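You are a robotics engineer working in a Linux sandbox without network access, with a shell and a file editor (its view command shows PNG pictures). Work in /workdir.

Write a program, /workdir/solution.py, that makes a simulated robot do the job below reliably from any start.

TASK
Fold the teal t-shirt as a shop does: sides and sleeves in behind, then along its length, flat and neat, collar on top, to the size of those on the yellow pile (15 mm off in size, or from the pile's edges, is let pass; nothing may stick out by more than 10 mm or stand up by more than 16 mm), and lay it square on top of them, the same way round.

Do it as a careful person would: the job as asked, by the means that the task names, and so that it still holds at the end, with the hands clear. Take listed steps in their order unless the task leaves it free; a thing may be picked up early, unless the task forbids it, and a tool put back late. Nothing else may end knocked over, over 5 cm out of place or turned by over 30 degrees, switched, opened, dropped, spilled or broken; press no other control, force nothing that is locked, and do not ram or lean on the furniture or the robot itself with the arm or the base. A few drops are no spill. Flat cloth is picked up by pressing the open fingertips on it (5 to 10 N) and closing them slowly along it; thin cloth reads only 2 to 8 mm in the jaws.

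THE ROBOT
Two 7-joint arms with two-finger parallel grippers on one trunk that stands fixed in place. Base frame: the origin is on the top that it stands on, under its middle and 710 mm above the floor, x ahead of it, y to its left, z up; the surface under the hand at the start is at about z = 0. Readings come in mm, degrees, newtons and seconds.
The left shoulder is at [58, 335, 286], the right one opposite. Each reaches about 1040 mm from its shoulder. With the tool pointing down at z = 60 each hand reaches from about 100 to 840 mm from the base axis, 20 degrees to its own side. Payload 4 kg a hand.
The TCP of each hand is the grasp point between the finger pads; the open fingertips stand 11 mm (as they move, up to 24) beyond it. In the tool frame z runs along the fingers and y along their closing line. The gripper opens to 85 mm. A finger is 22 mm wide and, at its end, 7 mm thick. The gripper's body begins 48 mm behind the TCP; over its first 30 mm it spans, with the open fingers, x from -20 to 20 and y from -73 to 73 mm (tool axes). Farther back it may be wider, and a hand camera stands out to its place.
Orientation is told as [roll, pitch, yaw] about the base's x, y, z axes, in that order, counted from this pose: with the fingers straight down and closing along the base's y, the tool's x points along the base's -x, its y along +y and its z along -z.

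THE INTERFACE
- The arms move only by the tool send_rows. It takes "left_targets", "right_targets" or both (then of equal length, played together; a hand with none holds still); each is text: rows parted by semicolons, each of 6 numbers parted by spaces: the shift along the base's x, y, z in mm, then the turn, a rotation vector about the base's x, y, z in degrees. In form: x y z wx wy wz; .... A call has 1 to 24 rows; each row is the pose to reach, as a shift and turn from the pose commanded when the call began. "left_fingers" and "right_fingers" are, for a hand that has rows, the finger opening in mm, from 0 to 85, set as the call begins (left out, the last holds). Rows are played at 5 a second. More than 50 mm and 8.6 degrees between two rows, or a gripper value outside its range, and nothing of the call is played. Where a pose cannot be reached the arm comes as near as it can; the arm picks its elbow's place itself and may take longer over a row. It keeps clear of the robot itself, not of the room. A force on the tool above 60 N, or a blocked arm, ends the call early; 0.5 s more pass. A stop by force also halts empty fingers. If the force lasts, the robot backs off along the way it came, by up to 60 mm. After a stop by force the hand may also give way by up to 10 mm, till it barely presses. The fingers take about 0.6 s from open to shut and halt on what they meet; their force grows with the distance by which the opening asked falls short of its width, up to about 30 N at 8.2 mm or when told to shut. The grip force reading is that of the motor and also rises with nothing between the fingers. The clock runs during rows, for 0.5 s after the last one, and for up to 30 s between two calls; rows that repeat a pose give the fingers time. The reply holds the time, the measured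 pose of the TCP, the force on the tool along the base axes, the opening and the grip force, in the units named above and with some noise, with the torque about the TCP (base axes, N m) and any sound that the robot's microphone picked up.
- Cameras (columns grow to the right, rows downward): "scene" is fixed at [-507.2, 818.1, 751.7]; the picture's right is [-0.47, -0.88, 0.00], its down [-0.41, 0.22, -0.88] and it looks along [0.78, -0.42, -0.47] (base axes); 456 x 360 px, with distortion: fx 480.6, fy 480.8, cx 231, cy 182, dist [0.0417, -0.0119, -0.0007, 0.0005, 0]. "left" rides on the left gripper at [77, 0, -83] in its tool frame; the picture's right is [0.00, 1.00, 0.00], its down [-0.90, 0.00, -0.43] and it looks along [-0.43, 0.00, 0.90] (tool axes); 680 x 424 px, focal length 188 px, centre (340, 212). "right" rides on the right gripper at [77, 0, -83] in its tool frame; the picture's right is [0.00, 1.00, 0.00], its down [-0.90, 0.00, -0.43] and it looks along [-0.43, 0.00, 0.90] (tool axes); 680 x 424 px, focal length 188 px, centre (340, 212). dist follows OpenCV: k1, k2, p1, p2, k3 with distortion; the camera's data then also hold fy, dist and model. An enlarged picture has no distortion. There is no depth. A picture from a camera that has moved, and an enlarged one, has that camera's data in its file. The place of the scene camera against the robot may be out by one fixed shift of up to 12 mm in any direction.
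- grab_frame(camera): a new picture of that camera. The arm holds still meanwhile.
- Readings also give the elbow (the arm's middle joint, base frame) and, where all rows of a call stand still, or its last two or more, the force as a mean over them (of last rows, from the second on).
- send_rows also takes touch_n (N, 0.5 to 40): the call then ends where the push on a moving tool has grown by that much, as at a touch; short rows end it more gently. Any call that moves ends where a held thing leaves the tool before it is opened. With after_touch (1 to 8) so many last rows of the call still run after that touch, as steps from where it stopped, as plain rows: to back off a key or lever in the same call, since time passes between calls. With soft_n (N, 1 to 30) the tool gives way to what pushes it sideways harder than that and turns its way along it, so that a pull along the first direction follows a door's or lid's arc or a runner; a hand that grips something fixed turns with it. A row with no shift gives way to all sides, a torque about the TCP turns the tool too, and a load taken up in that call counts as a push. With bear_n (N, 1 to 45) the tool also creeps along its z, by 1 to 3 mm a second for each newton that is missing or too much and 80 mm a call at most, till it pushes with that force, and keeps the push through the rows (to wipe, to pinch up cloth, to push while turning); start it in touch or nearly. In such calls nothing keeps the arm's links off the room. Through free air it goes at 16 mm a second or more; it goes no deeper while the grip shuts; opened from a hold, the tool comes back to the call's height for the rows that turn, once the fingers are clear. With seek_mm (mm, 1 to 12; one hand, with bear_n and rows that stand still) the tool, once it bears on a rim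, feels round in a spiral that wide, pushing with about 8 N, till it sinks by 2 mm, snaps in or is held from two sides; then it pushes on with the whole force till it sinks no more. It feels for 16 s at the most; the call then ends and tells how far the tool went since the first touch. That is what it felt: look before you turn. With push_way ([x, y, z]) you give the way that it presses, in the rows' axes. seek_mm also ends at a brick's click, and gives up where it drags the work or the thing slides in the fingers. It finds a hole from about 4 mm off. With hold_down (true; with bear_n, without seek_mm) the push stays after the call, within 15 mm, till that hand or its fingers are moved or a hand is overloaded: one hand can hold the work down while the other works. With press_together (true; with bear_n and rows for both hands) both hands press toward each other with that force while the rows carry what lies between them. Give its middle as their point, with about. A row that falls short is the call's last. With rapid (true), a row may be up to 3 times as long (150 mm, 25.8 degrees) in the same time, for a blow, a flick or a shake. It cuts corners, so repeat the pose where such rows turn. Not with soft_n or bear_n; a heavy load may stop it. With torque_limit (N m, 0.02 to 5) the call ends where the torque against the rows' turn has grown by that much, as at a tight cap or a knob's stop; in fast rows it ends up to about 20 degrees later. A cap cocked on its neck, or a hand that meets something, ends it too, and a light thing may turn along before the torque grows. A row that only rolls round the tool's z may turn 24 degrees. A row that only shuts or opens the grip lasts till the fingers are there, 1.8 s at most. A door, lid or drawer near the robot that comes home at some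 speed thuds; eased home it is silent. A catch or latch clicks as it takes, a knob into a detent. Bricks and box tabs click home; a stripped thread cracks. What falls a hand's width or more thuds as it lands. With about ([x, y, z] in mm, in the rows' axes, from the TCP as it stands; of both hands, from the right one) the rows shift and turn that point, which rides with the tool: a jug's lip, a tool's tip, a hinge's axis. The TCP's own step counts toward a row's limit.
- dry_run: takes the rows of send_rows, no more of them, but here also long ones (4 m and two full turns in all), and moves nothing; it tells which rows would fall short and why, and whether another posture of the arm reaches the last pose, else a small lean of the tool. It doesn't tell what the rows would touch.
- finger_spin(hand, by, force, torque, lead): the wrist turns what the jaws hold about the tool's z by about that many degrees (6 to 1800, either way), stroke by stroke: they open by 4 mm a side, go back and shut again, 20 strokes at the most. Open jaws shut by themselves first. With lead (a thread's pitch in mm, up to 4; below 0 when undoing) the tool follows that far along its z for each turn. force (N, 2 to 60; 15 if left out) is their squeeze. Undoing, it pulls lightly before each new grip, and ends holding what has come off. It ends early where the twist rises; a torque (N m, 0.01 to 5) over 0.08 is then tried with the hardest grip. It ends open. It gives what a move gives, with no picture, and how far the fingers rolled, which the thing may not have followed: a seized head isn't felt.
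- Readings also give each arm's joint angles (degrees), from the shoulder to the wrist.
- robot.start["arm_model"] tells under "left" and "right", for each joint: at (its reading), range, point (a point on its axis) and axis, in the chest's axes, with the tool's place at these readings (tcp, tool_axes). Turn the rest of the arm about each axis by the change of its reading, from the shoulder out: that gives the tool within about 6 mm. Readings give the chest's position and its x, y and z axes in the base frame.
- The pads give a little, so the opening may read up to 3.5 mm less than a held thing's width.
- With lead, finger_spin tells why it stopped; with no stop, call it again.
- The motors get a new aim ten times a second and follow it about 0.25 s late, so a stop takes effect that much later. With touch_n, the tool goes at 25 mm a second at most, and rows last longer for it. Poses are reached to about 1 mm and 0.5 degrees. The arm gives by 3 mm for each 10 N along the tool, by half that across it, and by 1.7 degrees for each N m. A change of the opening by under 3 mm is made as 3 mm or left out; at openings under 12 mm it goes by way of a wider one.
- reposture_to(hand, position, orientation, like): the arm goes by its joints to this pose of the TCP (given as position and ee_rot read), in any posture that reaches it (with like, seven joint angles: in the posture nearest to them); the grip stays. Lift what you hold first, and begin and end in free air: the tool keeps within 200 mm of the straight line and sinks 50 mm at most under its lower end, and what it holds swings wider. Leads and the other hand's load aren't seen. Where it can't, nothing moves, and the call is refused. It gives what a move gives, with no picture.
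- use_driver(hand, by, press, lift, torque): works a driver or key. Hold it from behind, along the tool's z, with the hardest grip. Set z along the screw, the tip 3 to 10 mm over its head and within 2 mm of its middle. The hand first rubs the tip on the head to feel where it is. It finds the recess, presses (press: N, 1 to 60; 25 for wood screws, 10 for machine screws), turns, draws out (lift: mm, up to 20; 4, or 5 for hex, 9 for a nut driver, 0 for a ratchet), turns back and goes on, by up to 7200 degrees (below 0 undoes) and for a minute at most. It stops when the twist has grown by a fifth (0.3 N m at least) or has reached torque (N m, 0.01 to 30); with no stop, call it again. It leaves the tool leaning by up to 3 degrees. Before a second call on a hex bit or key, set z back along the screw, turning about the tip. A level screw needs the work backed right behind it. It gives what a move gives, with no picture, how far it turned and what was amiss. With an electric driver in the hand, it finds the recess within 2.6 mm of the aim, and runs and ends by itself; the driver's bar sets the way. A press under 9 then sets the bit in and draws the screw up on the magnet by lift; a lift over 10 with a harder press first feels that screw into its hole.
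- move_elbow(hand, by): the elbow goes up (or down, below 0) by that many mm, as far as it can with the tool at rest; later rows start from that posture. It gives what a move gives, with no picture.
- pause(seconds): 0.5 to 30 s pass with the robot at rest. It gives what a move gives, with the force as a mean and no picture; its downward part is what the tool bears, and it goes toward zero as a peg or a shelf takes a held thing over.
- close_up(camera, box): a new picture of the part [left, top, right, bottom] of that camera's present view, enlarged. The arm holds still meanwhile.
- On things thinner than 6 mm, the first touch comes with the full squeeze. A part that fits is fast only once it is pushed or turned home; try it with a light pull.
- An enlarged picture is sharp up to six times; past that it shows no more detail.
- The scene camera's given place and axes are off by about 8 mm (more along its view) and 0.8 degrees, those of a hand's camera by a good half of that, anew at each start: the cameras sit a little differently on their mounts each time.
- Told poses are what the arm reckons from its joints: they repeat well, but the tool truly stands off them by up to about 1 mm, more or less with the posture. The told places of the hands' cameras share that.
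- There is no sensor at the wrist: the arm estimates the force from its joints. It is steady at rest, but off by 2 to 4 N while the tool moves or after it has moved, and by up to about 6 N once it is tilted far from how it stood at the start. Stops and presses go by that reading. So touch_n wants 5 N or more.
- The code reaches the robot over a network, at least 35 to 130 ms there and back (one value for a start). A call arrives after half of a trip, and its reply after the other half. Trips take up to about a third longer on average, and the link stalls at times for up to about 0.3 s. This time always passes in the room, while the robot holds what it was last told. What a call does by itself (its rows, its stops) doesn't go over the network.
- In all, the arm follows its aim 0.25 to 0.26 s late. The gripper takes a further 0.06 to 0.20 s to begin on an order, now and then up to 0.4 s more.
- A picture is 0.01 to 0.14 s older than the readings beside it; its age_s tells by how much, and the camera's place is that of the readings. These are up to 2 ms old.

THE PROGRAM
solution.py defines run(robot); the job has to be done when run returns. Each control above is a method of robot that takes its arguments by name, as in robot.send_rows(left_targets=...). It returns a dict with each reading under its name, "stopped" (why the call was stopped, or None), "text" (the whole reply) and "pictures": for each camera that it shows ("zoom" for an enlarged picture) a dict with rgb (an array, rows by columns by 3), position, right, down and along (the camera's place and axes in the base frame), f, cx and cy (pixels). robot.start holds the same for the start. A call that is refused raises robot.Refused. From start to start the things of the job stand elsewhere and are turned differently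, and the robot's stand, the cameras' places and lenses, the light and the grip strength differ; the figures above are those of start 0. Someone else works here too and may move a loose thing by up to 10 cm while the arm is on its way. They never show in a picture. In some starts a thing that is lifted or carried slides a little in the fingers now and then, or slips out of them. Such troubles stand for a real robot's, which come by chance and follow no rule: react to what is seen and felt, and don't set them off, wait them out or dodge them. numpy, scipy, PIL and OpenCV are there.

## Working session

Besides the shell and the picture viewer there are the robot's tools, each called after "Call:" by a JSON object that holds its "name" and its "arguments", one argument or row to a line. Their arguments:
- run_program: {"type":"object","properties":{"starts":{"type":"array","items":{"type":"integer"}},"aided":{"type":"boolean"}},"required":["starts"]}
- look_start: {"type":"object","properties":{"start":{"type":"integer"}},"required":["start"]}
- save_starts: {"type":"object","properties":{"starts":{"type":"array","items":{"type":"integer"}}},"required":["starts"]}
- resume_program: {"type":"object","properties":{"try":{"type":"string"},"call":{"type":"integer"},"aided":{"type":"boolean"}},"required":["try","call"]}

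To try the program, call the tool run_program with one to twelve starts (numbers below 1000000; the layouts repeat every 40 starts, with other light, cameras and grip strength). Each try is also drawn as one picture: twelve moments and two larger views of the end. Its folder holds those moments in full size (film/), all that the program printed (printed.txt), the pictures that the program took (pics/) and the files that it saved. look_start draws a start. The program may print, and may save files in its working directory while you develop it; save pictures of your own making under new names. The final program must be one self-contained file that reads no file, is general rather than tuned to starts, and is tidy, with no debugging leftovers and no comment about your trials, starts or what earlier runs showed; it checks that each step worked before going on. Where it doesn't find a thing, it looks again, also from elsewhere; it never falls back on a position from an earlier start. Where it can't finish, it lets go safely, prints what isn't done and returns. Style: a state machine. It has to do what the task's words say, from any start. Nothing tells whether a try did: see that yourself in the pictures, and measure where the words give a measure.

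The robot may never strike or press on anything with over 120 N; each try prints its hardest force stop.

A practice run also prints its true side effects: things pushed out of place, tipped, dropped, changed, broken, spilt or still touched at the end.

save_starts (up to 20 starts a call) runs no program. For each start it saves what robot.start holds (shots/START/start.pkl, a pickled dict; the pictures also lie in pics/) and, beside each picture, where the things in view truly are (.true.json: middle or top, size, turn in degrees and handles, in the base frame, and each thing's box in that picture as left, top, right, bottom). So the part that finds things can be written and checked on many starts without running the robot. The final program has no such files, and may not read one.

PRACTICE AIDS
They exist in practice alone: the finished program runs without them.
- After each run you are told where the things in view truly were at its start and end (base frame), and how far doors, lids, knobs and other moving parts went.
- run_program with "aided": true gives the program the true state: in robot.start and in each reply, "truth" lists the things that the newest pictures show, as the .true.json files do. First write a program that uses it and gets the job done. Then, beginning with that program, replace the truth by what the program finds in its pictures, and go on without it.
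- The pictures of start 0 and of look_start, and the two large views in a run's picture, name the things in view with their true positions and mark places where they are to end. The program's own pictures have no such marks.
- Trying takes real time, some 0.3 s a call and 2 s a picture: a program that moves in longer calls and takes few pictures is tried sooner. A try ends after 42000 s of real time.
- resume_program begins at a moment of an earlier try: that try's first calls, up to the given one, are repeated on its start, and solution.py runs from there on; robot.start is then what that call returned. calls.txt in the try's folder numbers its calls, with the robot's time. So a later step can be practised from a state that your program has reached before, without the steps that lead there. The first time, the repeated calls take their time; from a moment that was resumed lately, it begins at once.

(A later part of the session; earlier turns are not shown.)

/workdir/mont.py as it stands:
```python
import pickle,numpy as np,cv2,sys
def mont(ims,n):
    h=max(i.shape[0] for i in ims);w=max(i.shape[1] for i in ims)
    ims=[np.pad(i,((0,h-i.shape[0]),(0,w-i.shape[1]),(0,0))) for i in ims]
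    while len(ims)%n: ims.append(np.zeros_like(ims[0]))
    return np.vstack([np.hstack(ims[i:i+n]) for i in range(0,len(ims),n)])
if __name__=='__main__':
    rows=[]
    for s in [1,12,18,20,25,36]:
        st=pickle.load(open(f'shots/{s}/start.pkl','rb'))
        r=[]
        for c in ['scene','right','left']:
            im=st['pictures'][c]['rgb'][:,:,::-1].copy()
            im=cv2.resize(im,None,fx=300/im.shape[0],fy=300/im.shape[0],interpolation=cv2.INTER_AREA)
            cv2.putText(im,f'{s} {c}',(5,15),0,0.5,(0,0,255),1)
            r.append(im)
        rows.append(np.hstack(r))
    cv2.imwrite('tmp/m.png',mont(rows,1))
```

Call:
{"name": "run_program", "arguments": {
  "starts": [34,74,114,154,194,234],
  "aided": true
}}

```text
start 34: the program ran to its end; ended at 111 s after 62 calls; force stops 0; side effects: none; picture: runs/008_start34/film.png
truly, at the start (base frame, mm): teal t-shirt middle [425.0, -8.0, 2.0], its own corners (two of the hem, then the upper outer ends) [[201.0, 113.0, 2.0], [242.0, -185.0, 3.0], [556.0, -223.0, 3.0], [494.0, 233.0, 3.0]], the middle of its top edge [603.0, 16.0, 2.0], 100% lying open; folded yellow t-shirt middle [274.0, 348.0, 30.0], turned -81.0 degrees; folded yellow t-shirt middle [268.0, 354.0, 10.0], turned -84.0 degrees; window handle middle [799.0, 106.0, 367.0], turned to 0.0 degrees (shut 0.0, open 90.0); yellow shampoo bar box middle [330.0, -343.0, 15.0], turned -93.0 degrees; purple scalp oil box middle [410.0, -410.0, 17.0], turned -88.0 degrees; green curl butter jar middle [240.0, -350.0, 21.0], turned -97.0 degrees; silver edge balm tin middle [310.0, -435.0, 14.0], turned -81.0 degrees
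truly, at the end (base frame, mm): teal t-shirt middle [269.0, 347.0, 58.0], its own corners (two of the hem, then the upper outer ends) [[195.0, 309.0, 49.0], [181.0, 397.0, 43.0], [164.0, 379.0, 43.0], [229.0, 370.0, 61.0]], the middle of its top edge [182.0, 349.0, 57.0], 26% lying open; folded yellow t-shirt middle [275.0, 348.0, 30.0], turned -81.0 degrees; purple scalp oil box middle [410.0, -410.0, 17.0], turned -88.0 degrees; yellow shampoo bar box middle [330.0, -343.0, 15.0], turned -93.0 degrees; silver edge balm tin middle [310.0, -435.0, 14.0], turned -81.0 degrees; green curl butter jar middle [240.0, -350.0, 21.0], turned -97.0 degrees; pink hair mask jar middle [220.0, -435.0, 21.0], turned -86.0 degrees; brown carton left top flap middle [395.0, -590.0, 10.0], turned to 0.0 degrees (shut 90.0, open 0.0); brown carton left wall middle [310.0, -590.0, 10.0], turned to 2.0 degrees (shut 90.0, open 0.0); brown carton front top flap middle [399.0, -620.0, 4.0], turned to 0.0 degrees (shut 90.0, open 0.0)
truly, parts that move: window handle turns from 0 (shut) to 90 (open) degrees: 0 at the start, 0 to 0 on the way, 0 at the end; brown carton left bottom flap turns from 90 (shut) to 0 (open) degrees: 0 at the start, 0 to 0 on the way, 0 at the end; brown carton left wall turns from 90 (shut) to 0 (open) degrees: 2 at the start, 2 to 2 on the way, 2 at the end; brown carton left top flap turns from 90 (shut) to 0 (open) degrees: 0 at the start, 0 to 0 on the way, 0 at the end; brown carton front top flap turns from 90 (shut) to 0 (open) degrees: 0 at the start, 0 to 0 on the way, 0 at the end
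5]
     right [478.9, -280.8, 247.1] [-0.2, 0.0, 96.7] F [-0.4, 1.4, -0.6] op 30.4 0.1 J [27.0, 19.4, 27.9, 96.3, -9.8, 66.5, -79.9]
   T {'centre': [557.0, -43.0, 144.0], 'corners': [[508.0, -117.0, 112.0], [631.0, -89.0, 70.0], [570.0, 42.0, 79.0], [498.0, 4.0, 213.0]], 'top_z': 240.0, 'own_corners': [[559.0, -25.0, 61.0], [517.0, -94.0, 44.0], [551.0, -69.0, 44.0], [568.0, -62.0, 111.0]], 'neck': [596.0, -53.0, 59.0]}
over t=101.4 real 2219 stop None
     left [143.3, 329.4, 265.3] [15.0, 0.1, 99.0] F [1.2, 1.4, 0.3] op 5.9 14.3 J [18.5, -18.9, 15.7, 130.9, 1.5, 82.0, 76.4]
     right [478.9, -281.0, 247.0] [-0.2, 0.0, 96.7] F [-0.4, 1.5, -0.8] op 30.4 0.0 J [27.0, 19.4, 27.9, 96.3, -9.8, 66.6, -79.9]
   T {'centre': [140.0, 322.0, 162.0], 'corners': [[110.0, 233.0, 92.0], [196.0, 274.0, 228.0], [163.0, 414.0, 119.0], [113.0, 383.0, 183.0]], 'top_z': 260.0, 'own_corners': [[151.0, 306.0, 81.0], [156.0, 382.0, 64.0], [162.0, 362.0, 62.0], [149.0, 344.0, 129.0]], 'neck': [132.0, 326.0, 75.0]}
down t=105.2 real 2296 stop None
     left [355.3, 362.0, 68.9] [15.5, 0.0, 99.0] F [-3.0, 1.3, 6.5] op 6.2 16.4 J [7.7, 33.2, 20.3, 118.8, -14.5, 46.3, 103.5]
     right [478.9, -280.9, 247.1] [-0.2, 0.0, 96.7] F [-0.5, 1.5, -0.8] op 30.4 0.1 J [27.0, 19.4, 27.9, 96.3, -9.8, 66.5, -79.9]
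   T {'centre': [270.0, 347.0, 58.0], 'corners': [[207.0, 253.0, 69.0], [373.0, 275.0, 50.0], [322.0, 420.0, 56.0], [159.0, 392.0, 61.0]], 'top_z': 91.0, 'own_corners': [[195.0, 310.0, 50.0], [181.0, 397.0, 42.0], [165.0, 379.0, 45.0], [230.0, 371.0, 61.0]], 'neck': [183.0, 350.0, 59.0]}
end t=110.5 real 2353 stop None
     left [312.0, 348.7, 225.5] [-0.1, 0.0, 99.1] F [0.4, 0.7, 2.0] op 35.9 0.0 J [17.5, -2.3, 21.5, 125.2, 1.0, 56.8, 84.4]
     right [478.9, -280.9, 247.1] [-0.2, 0.0, 96.7] F [-0.6, 1.5, -0.9] op 30.4 0.0 J [27.0, 19.4, 27.9, 96.3, -9.8, 66.5, -79.9]
   T {'centre': [269.0, 347.0, 58.0], 'corners': [[206.0, 250.0, 58.0], [373.0, 275.0, 50.0], [321.0, 422.0, 58.0], [158.0, 392.0, 60.0]], 'top_z': 92.0, 'own_corners': [[195.0, 309.0, 49.0], [181.0, 397.0, 43.0], [164.0, 379.0, 43.0], [229.0, 370.0, 61.0]], 'neck': [182.0, 349.0, 57.0]}
   truth {'name': 'teal t-shirt', 'centre': [269.0, 347.0, 58.0], 'corners': [[206.0, 250.0, 58.0], [373.0, 275.0, 50.0], [321.0, 422.0, 58.0], [158.0, 392.0, 60.0]], 'top_z': 92.0, 'own_corners': [[195.0, 309.0, 49.0], [181.0, 397.0, 43.0], [164.0, 379.0, 43.0], [229.0, 370.0, 61.0]], 'lies_open': 0.26, 'neck': [182.0, 349.0, 57.0]}

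start 74: the program ran to its end; ended at 102 s after 61 calls; force stops 0; side effects: none; picture: runs/008_start74/film.png
truly, at the start (base frame, mm): teal t-shirt middle [425.0, -9.0, 2.0], its own corners (two of the hem, then the upper outer ends) [[202.0, 113.0, 2.0], [242.0, -185.0, 3.0], [556.0, -223.0, 3.0], [494.0, 233.0, 3.0]], the middle of its top edge [603.0, 16.0, 2.0], 100% lying open; folded yellow t-shirt middle [275.0, 347.0, 30.0], turned -81.0 degrees; folded yellow t-shirt middle [268.0, 354.0, 10.0], turned -84.0 degrees; yellow shampoo bar box middle [330.0, -343.0, 15.0], turned -93.0 degrees; purple scalp oil box middle [410.0, -410.0, 17.0], turned -88.0 degrees; green curl butter jar middle [240.0, -350.0, 21.0], turned -97.0 degrees; silver edge balm tin middle [310.0, -435.0, 14.0], turned -81.0 degrees
truly, at the end (base frame, mm): teal t-shirt middle [276.0, 351.0, 57.0], its own corners (two of the hem, then the upper outer ends) [[181.0, 286.0, 40.0], [185.0, 346.0, 57.0], [257.0, 417.0, 62.0], [228.0, 351.0, 65.0]], the middle of its top edge [187.0, 331.0, 73.0], 26% lying open; folded yellow t-shirt middle [275.0, 347.0, 30.0], turned -81.0 degrees; purple scalp oil box middle [410.0, -410.0, 17.0], turned -88.0 degrees; yellow shampoo bar box middle [330.0, -343.0, 15.0], turned -93.0 degrees; silver edge balm tin middle [310.0, -435.0, 14.0], turned -81.0 degrees; green curl butter jar middle [240.0, -350.0, 21.0], turned -97.0 degrees; pink hair mask jar middle [220.0, -435.0, 21.0], turned -86.0 degrees; brown carton left top flap middle [395.0, -590.0, 10.0], turned to 0.0 degrees (shut 90.0, open 0.0); brown carton left wall middle [310.0, -590.0, 10.0], turned to 2.0 degrees (shut 90.0, open 0.0);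 brown carton front top flap middle [399.0, -620.0, 4.0], turned to 0.0 degrees (shut 90.0, open 0.0)
truly, parts that move: brown carton left top flap turns from 90 (shut) to 0 (open) degrees: 0 at the start, 0 to 0 on the way, 0 at the end; brown carton left wall turns from 90 (shut) to 0 (open) degrees: 2 at the start, 2 to 2 on the way, 2 at the end; brown carton front top flap turns from 90 (shut) to 0 (open) degrees: 0 at the start, 0 to 0 on the way, 0 at the end
121.7]
     right [478.7, -281.0, 247.4] [0.3, -0.1, 96.3] F [1.3, 2.9, 1.3] op 30.4 0.0 J [27.2, 19.7, 28.4, 95.9, -10.1, 67.2, -79.9]
   T {'centre': [524.0, -2.0, 154.0], 'corners': [[481.0, -55.0, 224.0], [558.0, -86.0, 83.0], [538.0, 76.0, 71.0], [463.0, 42.0, 218.0]], 'top_z': 243.0, 'own_corners': [[525.0, 30.0, 46.0], [526.0, 0.0, 69.0], [535.0, -60.0, 155.0], [551.0, -16.0, 118.0]], 'neck': [581.0, -6.0, 70.0]}
over t=92.5 real 2109 stop None
     left [144.8, 327.1, 265.8] [15.0, -0.2, 99.2] F [3.0, -0.9, -0.5] op 4.4 21.3 J [22.3, -19.0, 17.4, 130.8, 1.8, 81.9, 73.8]
     right [478.7, -281.0, 247.3] [0.3, -0.1, 96.3] F [1.3, 2.8, 1.3] op 30.4 0.1 J [27.2, 19.7, 28.4, 95.9, -10.2, 67.2, -79.9]
   T {'centre': [143.0, 325.0, 167.0], 'corners': [[118.0, 233.0, 102.0], [189.0, 276.0, 227.0], [179.0, 388.0, 239.0], [102.0, 380.0, 84.0]], 'top_z': 260.0, 'own_corners': [[167.0, 292.0, 53.0], [141.0, 324.0, 79.0], [127.0, 381.0, 156.0], [122.0, 334.0, 127.0]], 'neck': [104.0, 299.0, 84.0]}
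down t=96.2 real 2187 stop None
     left [356.4, 360.4, 69.4] [15.6, 0.1, 98.9] F [-4.3, -2.0, 8.6] op 4.8 20.8 J [9.6, 33.6, 22.8, 118.6, -16.2, 47.0, 105.4]
     right [478.7, -281.0, 247.4] [0.2, -0.1, 96.3] F [1.2, 2.9, 1.2] op 30.4 0.0 J [27.2, 19.7, 28.4, 95.9, -10.1, 67.2, -79.9]
   T {'centre': [278.0, 352.0, 57.0], 'corners': [[181.0, 286.0, 41.0], [347.0, 287.0, 47.0], [341.0, 437.0, 50.0], [187.0, 419.0, 74.0]], 'top_z': 87.0, 'own_corners': [[181.0, 286.0, 41.0], [186.0, 344.0, 57.0], [260.0, 412.0, 65.0], [230.0, 351.0, 66.0]], 'neck': [190.0, 333.0, 80.0]}
end t=101.6 real 2264 stop None
     left [314.4, 346.6, 225.7] [0.0, -0.1, 99.0] F [1.1, 2.0, -1.0] op 35.5 0.0 J [21.2, -2.0, 24.5, 124.9, 1.2, 57.0, 83.7]
     right [478.7, -281.0, 247.4] [0.3, -0.1, 96.3] F [1.5, 3.0, 1.0] op 30.4 0.1 J [27.2, 19.7, 28.4, 95.9, -10.1, 67.2, -79.9]
   T {'centre': [276.0, 351.0, 57.0], 'corners': [[226.0, 239.0, 58.0], [347.0, 286.0, 47.0], [340.0, 438.0, 50.0], [182.0, 424.0, 55.0]], 'top_z': 80.0, 'own_corners': [[181.0, 286.0, 40.0], [185.0, 346.0, 57.0], [257.0, 417.0, 62.0], [228.0, 351.0, 65.0]], 'neck': [187.0, 331.0, 73.0]}
   truth {'name': 'teal t-shirt', 'centre': [276.0, 351.0, 57.0], 'corners': [[226.0, 239.0, 58.0], [347.0, 286.0, 47.0], [340.0, 438.0, 50.0], [182.0, 424.0, 55.0]], 'top_z': 80.0, 'own_corners': [[181.0, 286.0, 40.0], [185.0, 346.0, 57.0], [257.0, 417.0, 62.0], [228.0, 351.0, 65.0]], 'lies_open': 0.26, 'neck': [187.0, 331.0, 73.0]}

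start 114: the program ran to its end; ended at 104 s after 62 calls; force stops 0; side effects: curl tee is still touched; picture: runs/008_start114/film.png
truly, at the start (base frame, mm): teal t-shirt middle [425.0, -8.0, 2.0], its own corners (two of the hem, then the upper outer ends) [[201.0, 113.0, 2.0], [242.0, -185.0, 3.0], [556.0, -223.0, 3.0], [494.0, 233.0, 3.0]], the middle of its top edge [603.0, 16.0, 2.0], 100% lying open; yellow shampoo bar box middle [330.0, -343.0, 15.0], turned -93.0 degrees; folded yellow t-shirt middle [274.0, 348.0, 30.0], turned -81.0 degrees; purple scalp oil box middle [410.0, -410.0, 17.0], turned -88.0 degrees; folded yellow t-shirt middle [268.0, 354.0, 10.0], turned -84.0 degrees; silver edge balm tin middle [310.0, -435.0, 14.0], turned -81.0 degrees
truly, at the end (base frame, mm): teal t-shirt middle [184.0, 267.0, 27.0], its own corners (two of the hem, then the upper outer ends) [[359.0, 222.0, 15.0], [159.0, 100.0, 10.0], [235.0, 232.0, 23.0], [180.0, 244.0, 36.0]], the middle of its top edge [124.0, 362.0, 50.0], 34% lying open; purple scalp oil box middle [410.0, -410.0, 17.0], turned -88.0 degrees; yellow shampoo bar box middle [330.0, -343.0, 15.0], turned -93.0 degrees; folded yellow t-shirt middle [274.0, 348.0, 30.0], turned -81.0 degrees; folded yellow t-shirt middle [268.0, 354.0, 10.0], turned -84.0 degrees; silver edge balm tin middle [310.0, -435.0, 14.0], turned -81.0 degrees; green curl butter jar middle [240.0, -350.0, 21.0], turned -97.0 degrees; pink hair mask jar middle [220.0, -435.0, 21.0], turned -86.0 degrees; brown carton left wall middle [310.0, -590.0, 10.0], turned to 2.0 degrees (shut 90.0, open 0.0); brown carton middle [310.0, -620.0, 4.0], turned -90.0 degrees
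truly, parts that move: brown carton left wall turns from 90 (shut) to 0 (open) degrees: 2 at the start, 2 to 2 on the way, 2 at the end
]
     right [479.3, -281.2, 246.0] [0.2, -0.2, 97.6] F [-3.1, -1.3, -0.9] op 29.6 0.1 J [26.5, 19.7, 27.6, 95.9, -9.9, 66.9, -78.8]
   T {'centre': [453.0, -35.0, 66.0], 'corners': [[539.0, -130.0, 17.0], [552.0, 78.0, 4.0], [392.0, 41.0, 36.0], [397.0, -108.0, 36.0]], 'top_z': 229.0, 'own_corners': [[531.0, 76.0, 2.0], [534.0, -105.0, 2.0], [471.0, -22.0, 25.0], [442.0, -56.0, 27.0]], 'neck': [424.0, -45.0, 220.0]}
over t=100.0 real 1960 stop None
     left [140.8, 317.3, 262.2] [14.0, 0.0, 98.9] F [2.1, 0.7, -0.5] op 2.7 25.5 J [21.5, -20.0, 14.0, 131.9, 0.5, 80.9, 72.1]
     right [479.1, -280.1, 246.0] [0.2, -0.2, 97.6] F [-3.1, -1.0, -0.8] op 29.6 0.0 J [26.7, 19.7, 27.6, 96.0, -9.9, 66.9, -78.9]
   T {'centre': [192.0, 261.0, 87.0], 'corners': [[158.0, 102.0, 10.0], [358.0, 220.0, 17.0], [215.0, 332.0, 98.0], [128.0, 341.0, 197.0]], 'top_z': 249.0, 'own_corners': [[358.0, 220.0, 17.0], [158.0, 102.0, 10.0], [222.0, 266.0, 58.0], [177.0, 253.0, 66.0]], 'neck': [136.0, 315.0, 239.0]}
down t=100.9 real 1977 stop None
     left [141.2, 317.3, 261.0] [13.9, 0.0, 98.9] F [1.4, 0.9, -0.2] op 2.7 25.7 J [21.5, -19.9, 14.0, 132.1, 0.5, 80.6, 72.1]
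     right [479.1, -280.2, 246.1] [0.2, -0.2, 97.6] F [-3.0, -1.1, -0.7] op 29.6 0.1 J [26.7, 19.7, 27.6, 96.0, -9.9, 66.9, -78.9]
   T {'centre': [192.0, 261.0, 86.0], 'corners': [[158.0, 102.0, 10.0], [358.0, 220.0, 17.0], [215.0, 332.0, 97.0], [128.0, 341.0, 195.0]], 'top_z': 248.0, 'own_corners': [[358.0, 220.0, 17.0], [158.0, 102.0, 10.0], [222.0, 266.0, 57.0], [177.0, 253.0, 65.0]], 'neck': [137.0, 315.0, 238.0]}
end t=104.2 real 2027 stop None
     left [140.1, 317.2, 303.8] [13.3, 0.0, 98.8] F [1.0, 0.7, -0.6] op 35.5 0.0 J [21.5, -22.8, 12.2, 125.2, 0.3, 89.7, 70.3]
     right [479.1, -280.2, 246.0] [0.2, -0.2, 97.6] F [-3.0, -1.1, -0.7] op 29.6 0.0 J [26.7, 19.7, 27.6, 96.0, -9.9, 66.9, -78.9]
   T {'centre': [184.0, 267.0, 27.0], 'corners': [[159.0, 100.0, 10.0], [359.0, 222.0, 15.0], [116.0, 399.0, 33.0], [96.0, 384.0, 34.0]], 'top_z': 79.0, 'own_corners': [[359.0, 222.0, 15.0], [159.0, 100.0, 10.0], [235.0, 232.0, 23.0], [180.0, 244.0, 36.0]], 'neck': [124.0, 362.0, 50.0]}
   truth {'name': 'teal t-shirt', 'centre': [184.0, 267.0, 27.0], 'corners': [[159.0, 100.0, 10.0], [359.0, 222.0, 15.0], [116.0, 399.0, 33.0], [96.0, 384.0, 34.0]], 'top_z': 79.0, 'own_corners': [[359.0, 222.0, 15.0], [159.0, 100.0, 10.0], [235.0, 232.0, 23.0], [180.0, 244.0, 36.0]], 'lies_open': 0.34, 'neck': [124.0, 362.0, 50.0]}

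start 154: the program crashed; ended at 30 s after 6 calls; force stops 0; side effects: curl tee is still touched; picture: runs/008_start154/film.png
truly, at the start (base frame, mm): teal t-shirt middle [425.0, -8.0, 2.0], its own corners (two of the hem, then the upper outer ends) [[201.0, 113.0, 2.0], [242.0, -185.0, 3.0], [556.0, -223.0, 3.0], [494.0, 233.0, 3.0]], the middle of its top edge [603.0, 16.0, 2.0], 100% lying open; folded yellow t-shirt middle [274.0, 348.0, 30.0], turned -81.0 degrees; folded yellow t-shirt middle [268.0, 354.0, 10.0], turned -84.0 degrees; yellow shampoo bar box middle [330.0, -343.0, 15.0], turned -93.0 degrees; purple scalp oil box middle [410.0, -410.0, 17.0], turned -88.0 degrees; green curl butter jar middle [240.0, -350.0, 21.0], turned -97.0 degrees; window handle middle [799.0, 106.0, 367.0], turned to 0.0 degrees (shut 0.0, open 90.0); silver edge balm tin middle [310.0, -435.0, 14.0], turned -81.0 degrees
truly, at the end (base frame, mm): teal t-shirt middle [422.0, 11.0, 6.0], its own corners (two of the hem, then the upper outer ends) [[204.0, 103.0, 3.0], [226.0, -63.0, 2.0], [520.0, 44.0, 1.0], [498.0, 219.0, 2.0]], the middle of its top edge [601.0, 5.0, 6.0], 73% lying open; yellow shampoo bar box middle [330.0, -343.0, 15.0], turned -93.0 degrees; purple scalp oil box middle [410.0, -410.0, 17.0], turned -88.0 degrees; folded yellow t-shirt middle [274.0, 348.0, 30.0], turned -81.0 degrees; folded yellow t-shirt middle [268.0, 354.0, 10.0], turned -84.0 degrees
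truly, parts that move: window handle turns from 0 (shut) to 90 (open) degrees: 0 at the start, 0 to 0 on the way, 0 at the end
repost right [ 25.  40.   0.  68.   0.  72. -17.] None
repost left [ 60.  13.   0. 113.  -0.  54. -68.] None
(78, 25, 'slow', 40, 20, 'crease')
bear t=23.6 real 126 stop None
     left [253.8, -110.9, 25.4] [-0.1, -0.1, -172.4] F [-1.9, 1.8, 10.0] op 30.0 0.9 J [65.7, 44.4, -0.6, 98.9, 0.5, 36.8, -74.1]
     right [574.6, -66.2, 25.3] [0.0, 0.0, -172.3] F [-2.0, -0.6, 5.5] op 30.4 0.4 J [27.0, 53.3, 0.1, 76.7, -0.1, 50.0, -19.2]
shut t=24.8 real 218 stop None
     left [254.9, -111.5, 25.9] [0.1, 0.0, -172.4] F [-0.4, 0.6, 7.2] op 3.6 41.8 J [65.7, 44.3, -0.5, 99.0, 0.6, 36.7, -74.1]
     right [575.0, -66.6, 26.3] [0.0, 0.2, -172.3] F [-0.3, -1.5, 7.7] op 2.9 42.2 J [27.0, 53.2, 0.1, 76.9, -0.1, 49.8, -19.2]
Traceback (most recent call last):
  File "solution.py", line 179, in run
    x.way([G(*p) for p in pts],step=28 if var<3 else 22); x.show('down'); teal(x,('left','right'))
    ~~~~~^^^^^^^^^^^^^^^^^^^^^^^^^^^^^^^^^^^^^^^^^^^^^^^
  File "solution.py", line 53, in way
    return s.rows(out,fingers,**kw)
           ~~~~~~^^^^^^^^^^^^^^^^^^
  File "solution.py", line 27, in rows
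    s.last=s.r.send_rows(**a,**kw)
           ~~~~~~~~~~~~~^^^^^^^^^^
Refused: the controller broke the call off; the robot may have moved

start 194: the program crashed; ended at 29 s after 6 calls; force stops 0; side effects: curl tee is still touched; picture: runs/008_start194/film.png
truly, at the start (base frame, mm): teal t-shirt middle [425.0, -9.0, 2.0], its own corners (two of the hem, then the upper outer ends) [[202.0, 113.0, 2.0], [242.0, -185.0, 3.0], [556.0, -223.0, 3.0], [494.0, 233.0, 3.0]], the middle of its top edge [603.0, 16.0, 2.0], 100% lying open; folded yellow t-shirt middle [275.0, 347.0, 30.0], turned -81.0 degrees; yellow shampoo bar box middle [330.0, -343.0, 15.0], turned -93.0 degrees; folded yellow t-shirt middle [268.0, 354.0, 10.0], turned -84.0 degrees; purple scalp oil box middle [410.0, -410.0, 17.0], turned -88.0 degrees; green curl butter jar middle [240.0, -350.0, 21.0], turned -97.0 degrees; silver edge balm tin middle [310.0, -435.0, 14.0], turned -81.0 degrees; pink hair mask jar middle [220.0, -435.0, 21.0], turned -86.0 degrees
truly, at the end (base frame, mm): teal t-shirt middle [422.0, 10.0, 5.0], its own corners (two of the hem, then the upper outer ends) [[209.0, 99.0, 3.0], [222.0, -48.0, 1.0], [501.0, 34.0, 1.0], [504.0, 208.0, 2.0]], the middle of its top edge [603.0, -7.0, 2.0], 71% lying open; green curl butter jar middle [240.0, -350.0, 21.0], turned -97.0 degrees; yellow shampoo bar box middle [330.0, -343.0, 15.0], turned -93.0 degrees; pink hair mask jar middle [220.0, -435.0, 21.0], turned -86.0 degrees; silver edge balm tin middle [310.0, -435.0, 14.0], turned -81.0 degrees; purple scalp oil box middle [410.0, -410.0, 17.0], turned -88.0 degrees; window handle middle [799.0, 106.0, 367.0], turned to 0.0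 degrees (shut 0.0, open 90.0); folded yellow t-shirt middle [275.0, 347.0, 30.0], turned -81.0 degrees; folded yellow t-shirt middle [268.0, 354.0, 10.0], turned -84.0 degrees
truly, parts that move: window handle turns from 0 (shut) to 90 (open) degrees: 0 at the start, 0 to 0 on the way, 0 at the end
repost right [ 25.  40.   0.  68.   0.  72. -17.] None
repost left [ 60.  13.   0. 113.   0.  54. -67.] None
(65, 50, 'fast', 36, 80, 'collar')
bear t=22.6 real 133 stop None
     left [252.2, -97.9, 25.2] [0.0, 0.1, -172.2] F [0.3, 2.0, 10.6] op 30.1 0.5 J [65.7, 43.3, 0.1, 101.7, 0.0, 35.0, -73.4]
     right [573.5, -53.0, 26.0] [0.0, 0.2, -172.2] F [-1.8, -2.8, 9.7] op 29.7 0.4 J [28.4, 53.7, 0.3, 75.7, -0.3, 50.4, -20.2]
shut t=23.8 real 255 stop None
     left [253.7, -99.0, 25.9] [0.3, 0.2, -172.2] F [0.0, 1.6, 10.1] op 3.5 38.5 J [65.7, 43.2, 0.1, 101.7, 0.0, 34.7, -73.3]
     right [574.9, -52.7, 26.3] [-0.2, 0.7, -172.2] F [-1.1, -1.8, 9.2] op 3.1 39.0 J [28.4, 53.6, 0.3, 75.9, -0.3, 49.9, -20.2]
Traceback (most recent call last):
  File "solution.py", line 179, in run
    x.way([G(*p) for p in pts],step=28 if var<3 else 22); x.show('down'); teal(x,('left','right'))
    ~~~~~^^^^^^^^^^^^^^^^^^^^^^^^^^^^^^^^^^^^^^^^^^^^^^^
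  File "solution.py", line 53, in way
    return s.rows(out,fingers,**kw)
           ~~~~~~^^^^^^^^^^^^^^^^^^
  File "solution.py", line 27, in rows
    s.last=s.r.send_rows(**a,**kw)
           ~~~~~~~~~~~~~^^^^^^^^^^
Refused: the controller broke the call off; the robot may have moved

start 234: the program ran to its end; ended at 102 s after 63 calls; force stops 0; side effects: none; picture: runs/008_start234/film.png
truly, at the start (base frame, mm): teal t-shirt middle [425.0, -8.0, 2.0], its own corners (two of the hem, then the upper outer ends) [[201.0, 113.0, 2.0], [242.0, -185.0, 3.0], [556.0, -223.0, 3.0], [494.0, 233.0, 3.0]], the middle of its top edge [603.0, 16.0, 2.0], 100% lying open; folded yellow t-shirt middle [274.0, 348.0, 30.0], turned -81.0 degrees; folded yellow t-shirt middle [268.0, 354.0, 10.0], turned -84.0 degrees; yellow shampoo bar box middle [330.0, -343.0, 15.0], turned -93.0 degrees; window handle middle [799.0, 106.0, 367.0], turned to 0.0 degrees (shut 0.0, open 90.0); purple scalp oil box middle [410.0, -410.0, 17.0], turned -88.0 degrees; green curl butter jar middle [240.0, -350.0, 21.0], turned -97.0 degrees; silver edge balm tin middle [310.0, -435.0, 14.0], turned -81.0 degrees
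truly, at the end (base frame, mm): teal t-shirt middle [241.0, 290.0, 50.0], its own corners (two of the hem, then the upper outer ends) [[308.0, 223.0, 9.0], [202.0, 166.0, 8.0], [229.0, 266.0, 47.0], [208.0, 292.0, 48.0]], the middle of its top edge [338.0, 334.0, 42.0], 28% lying open; folded yellow t-shirt middle [275.0, 348.0, 30.0], turned -81.0 degrees; folded yellow t-shirt middle [268.0, 354.0, 10.0], turned -84.0 degrees; purple scalp oil box middle [410.0, -410.0, 17.0], turned -88.0 degrees; yellow shampoo bar box middle [330.0, -343.0, 15.0], turned -93.0 degrees; silver edge balm tin middle [310.0, -435.0, 14.0], turned -81.0 degrees; green curl butter jar middle [240.0, -350.0, 21.0], turned -97.0 degrees; pink hair mask jar middle [220.0, -435.0, 21.0], turned -86.0 degrees; brown carton left wall middle [310.0, -590.0, 10.0], turned to 2.0 degrees (shut 90.0, open 0.0)
truly, parts that move: window handle turns from 0 (shut) to 90 (open) degrees: 0 at the start, 0 to 0 on the way, 0 at the end; brown carton left bottom flap turns from 90 (shut) to 0 (open) degrees: 0 at the start, 0 to 0 on the way, 0 at the end; brown carton left wall turns from 90 (shut) to 0 (open) degrees: 2 at the start, 2 to 2 on the way, 2 at the end; brown carton left top flap turns from 90 (shut) to 0 (open) degrees: 0 at the start, 0 to 0 on the way, 0 at the end
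3, 8.4, 78.8, 31.7]
     right [479.0, -280.0, 246.6] [0.1, -0.1, 96.3] F [1.8, 0.4, -0.8] op 30.4 0.1 J [27.5, 19.7, 28.5, 96.1, -10.1, 66.9, -80.0]
   T {'centre': [447.0, -34.0, 78.0], 'corners': [[541.0, -132.0, 12.0], [550.0, 55.0, 7.0], [415.0, 53.0, 77.0], [383.0, -106.0, 59.0]], 'top_z': 239.0, 'own_corners': [[554.0, 22.0, 7.0], [547.0, -101.0, 9.0], [496.0, -40.0, 31.0], [457.0, -17.0, 48.0]], 'neck': [420.0, -42.0, 207.0]}
over t=92.5 real 2194 stop None
     left [148.1, 311.5, 264.1] [13.9, -0.2, 99.0] F [-0.1, -0.8, 0.7] op 2.4 35.0 J [-5.2, -17.7, -5.1, 130.4, -3.4, 80.9, 82.5]
     right [479.0, -279.9, 246.6] [0.1, -0.1, 96.3] F [1.8, 0.4, -0.8] op 30.4 0.0 J [27.5, 19.7, 28.5, 96.1, -10.1, 66.9, -80.1]
   T {'centre': [181.0, 278.0, 97.0], 'corners': [[176.0, 151.0, 11.0], [332.0, 247.0, 13.0], [222.0, 351.0, 104.0], [93.0, 281.0, 65.0]], 'top_z': 261.0, 'own_corners': [[310.0, 223.0, 5.0], [205.0, 165.0, 9.0], [228.0, 264.0, 54.0], [193.0, 283.0, 77.0]], 'neck': [140.0, 307.0, 226.0]}
down t=97.0 real 2265 stop None
     left [359.7, 345.1, 67.7] [14.0, 0.1, 98.9] F [-4.8, 1.8, 5.9] op 2.4 34.7 J [2.1, 31.9, 8.9, 119.3, -8.1, 43.4, 93.7]
     right [479.0, -280.0, 246.7] [0.0, -0.1, 96.3] F [1.8, 0.4, -0.9] op 30.4 0.0 J [27.5, 19.7, 28.5, 96.1, -10.1, 66.8, -80.1]
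   T {'centre': [245.0, 290.0, 50.0], 'corners': [[212.0, 170.0, 3.0], [362.0, 364.0, 48.0], [215.0, 382.0, 52.0], [148.0, 191.0, 17.0]], 'top_z': 112.0, 'own_corners': [[308.0, 223.0, 9.0], [203.0, 166.0, 8.0], [229.0, 266.0, 47.0], [209.0, 292.0, 49.0]], 'neck': [342.0, 335.0, 41.0]}
end t=101.8 real 2319 stop None
     left [335.8, 334.5, 224.4] [-1.3, 0.2, 99.0] F [-0.4, 1.4, -0.7] op 36.4 0.1 J [7.7, 0.6, 9.0, 122.7, -0.1, 55.4, 82.4]
     right [479.0, -279.9, 246.5] [0.1, -0.1, 96.3] F [1.6, 0.5, -0.8] op 30.4 0.0 J [27.5, 19.7, 28.5, 96.1, -10.1, 66.9, -80.1]
   T {'centre': [241.0, 290.0, 50.0], 'corners': [[212.0, 170.0, 3.0], [358.0, 364.0, 49.0], [228.0, 390.0, 56.0], [147.0, 192.0, 11.0]], 'top_z': 110.0, 'own_corners': [[308.0, 223.0, 9.0], [202.0, 166.0, 8.0], [229.0, 266.0, 47.0], [208.0, 292.0, 48.0]], 'neck': [338.0, 334.0, 42.0]}
   truth {'name': 'teal t-shirt', 'centre': [241.0, 290.0, 50.0], 'corners': [[212.0, 170.0, 3.0], [358.0, 364.0, 49.0], [228.0, 390.0, 56.0], [147.0, 192.0, 11.0]], 'top_z': 110.0, 'own_corners': [[308.0, 223.0, 9.0], [202.0, 166.0, 8.0], [229.0, 266.0, 47.0], [208.0, 292.0, 48.0]], 'lies_open': 0.28, 'neck': [338.0, 334.0, 42.0]}
```

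```bash
cd /workdir; for s in 34 74 114 234; do echo == $s; grep -E 'real|STOP|^\(' runs/008_start$s/printed.txt | cut -c1-150 | sed 's/ stop None//' | tr '\n' '|'; echo; done; cat runs/008_start154/calls.txt runs/008_start194/calls.txt; python3 - <<'E'
import cv2,glob,os
from mont import mont
ims=[]
for s in (34,74,114,234):
    fs=sorted(glob.glob(f'runs/008_start{s}/pics/*.png'))[3:]
    print([os.path.basename(f)[:-4] for f in fs])
E
```

```text
== 34
(88, 0, 'slow', 30, 20, 'crease')|bear t=23.7 real 132|shut t=29.3 real 581|down t=34.0 real 815|off t=38.6 real 894|bear t=41.9 real 932|shut t=47.5 real 1056|down t=51.8 real 1142|off t=57.4 real 1236|above t=63.6 real 1267|bear t=64.9 real 1291|shut t=70.5 real 1419|up t=73.9 real 1581|down t=77.4 real 1783|off t=81.2 real 1867|bear t=86.0 real 1908|shut t=91.7 real 2036|up t=94.7 real 2106|over t=101.4 real 2219|down t=105.2 real 2296|end t=110.5 real 2353|
== 74
(65, 50, 'slow', 40, 50, 'crease')|bear t=23.6 real 137|shut t=24.8 real 282|down t=29.8 real 835|off t=33.6 real 903|bear t=36.7 real 941|shut t=42.4 real 1060|down t=47.5 real 1158|off t=51.2 real 1227|above t=56.3 real 1244|bear t=57.5 real 1265|shut t=63.2 real 1407|up t=66.2 real 1484|down t=69.6 real 1603|off t=73.5 real 1717|bear t=78.4 real 1778|shut t=84.0 real 1939|up t=86.8 real 1997|over t=92.5 real 2109|down t=96.2 real 2187|end t=101.6 real 2264|
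== 114
(78, 25, 'fast', 30, 50, 'collar')|bear t=23.6 real 137|shut t=29.2 real 620|down t=33.8 real 831|off t=38.2 real 915|bear t=41.9 real 960|shut t=47.5 real 1063|down t=51.9 real 1144|off t=56.3 real 1213|above t=61.5 real 1230|bear t=63.4 real 1268|shut t=69.0 real 1409|up t=72.2 real 1475|down t=75.4 real 1568|off t=80.0 real 1686|bear t=89.8 real 1753|shut t=91.6 real 1806|up t=94.4 real 1875|over t=100.0 real 1960|down t=100.9 real 1977|end t=104.2 real 2027|
== 234
(88, 10, 'slow', 36, 50, 'collar')|bear t=23.6 real 145|shut t=25.9 real 318|down t=32.2 real 904|off t=37.5 real 1032|bear t=40.7 real 1067|shut t=42.0 real 1093|down t=47.0 real 1269|off t=52.0 real 1369|above t=57.4 real 1386|bear t=59.3 real 1419|shut t=61.5 real 1483|up t=64.7 real 1691|down t=68.2 real 1905|off t=72.7 real 1999|bear t=83.0 real 2048|shut t=84.8 real 2088|up t=87.8 real 2135|over t=92.5 real 2194|down t=97.0 real 2265|end t=101.8 real 2319|
1 8.9 s reposture_to
2 20.6 s reposture_to
3 22.4 s send_rows
4 23.6 s send_rows
5 24.8 s send_rows
1 8.7 s reposture_to
2 19.5 s reposture_to
3 21.4 s send_rows
4 22.6 s send_rows
5 23.8 s send_rows
['010_left', '011_right', '015_left', '016_right', '023_left', '024_right', '028_left', '029_right', '036_left', '037_right', '039_left', '040_right', '041_scene', '043_left', '044_scene', '047_left', '048_right', '049_scene', '055_left', '056_scene', '058_left', '059_scene', '063_left', '064_scene', '066_left', '067_scene', '071_left', '072_scene', '073_zoom']
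['010_left', '011_right', '014_left', '015_right', '023_left', '024_right', '027_left', '028_right', '035_left', '036_right', '038_left', '039_right', '040_scene', '042_left', '043_scene', '046_left', '047_right', '048_scene', '054_left', '055_scene', '057_left', '058_scene', '061_left', '062_scene', '064_left', '065_scene', '070_left', '071_scene', '072_zoom']
['010_left', '011_right', '015_left', '016_right', '023_left', '024_right', '028_left', '029_right', '036_left', '037_right', '039_left', '040_right', '041_scene', '043_left', '044_scene', '047_left', '048_right', '049_scene', '057_left', '058_scene', '060_left', '061_scene', '064_left', '065_scene', '067_left', '068_scene', '072_left', '073_scene', '074_zoom']
['012_left', '013_right', '017_left', '018_right', '024_left', '025_right', '028_left', '030_right', '036_left', '037_right', '040_left', '041_right', '042_scene', '044_left', '045_scene', '048_left', '049_right', '050_scene', '058_left', '059_scene', '061_left', '062_scene', '064_left', '065_scene', '067_left', '068_scene', '072_left', '073_scene', '074_zoom']
```

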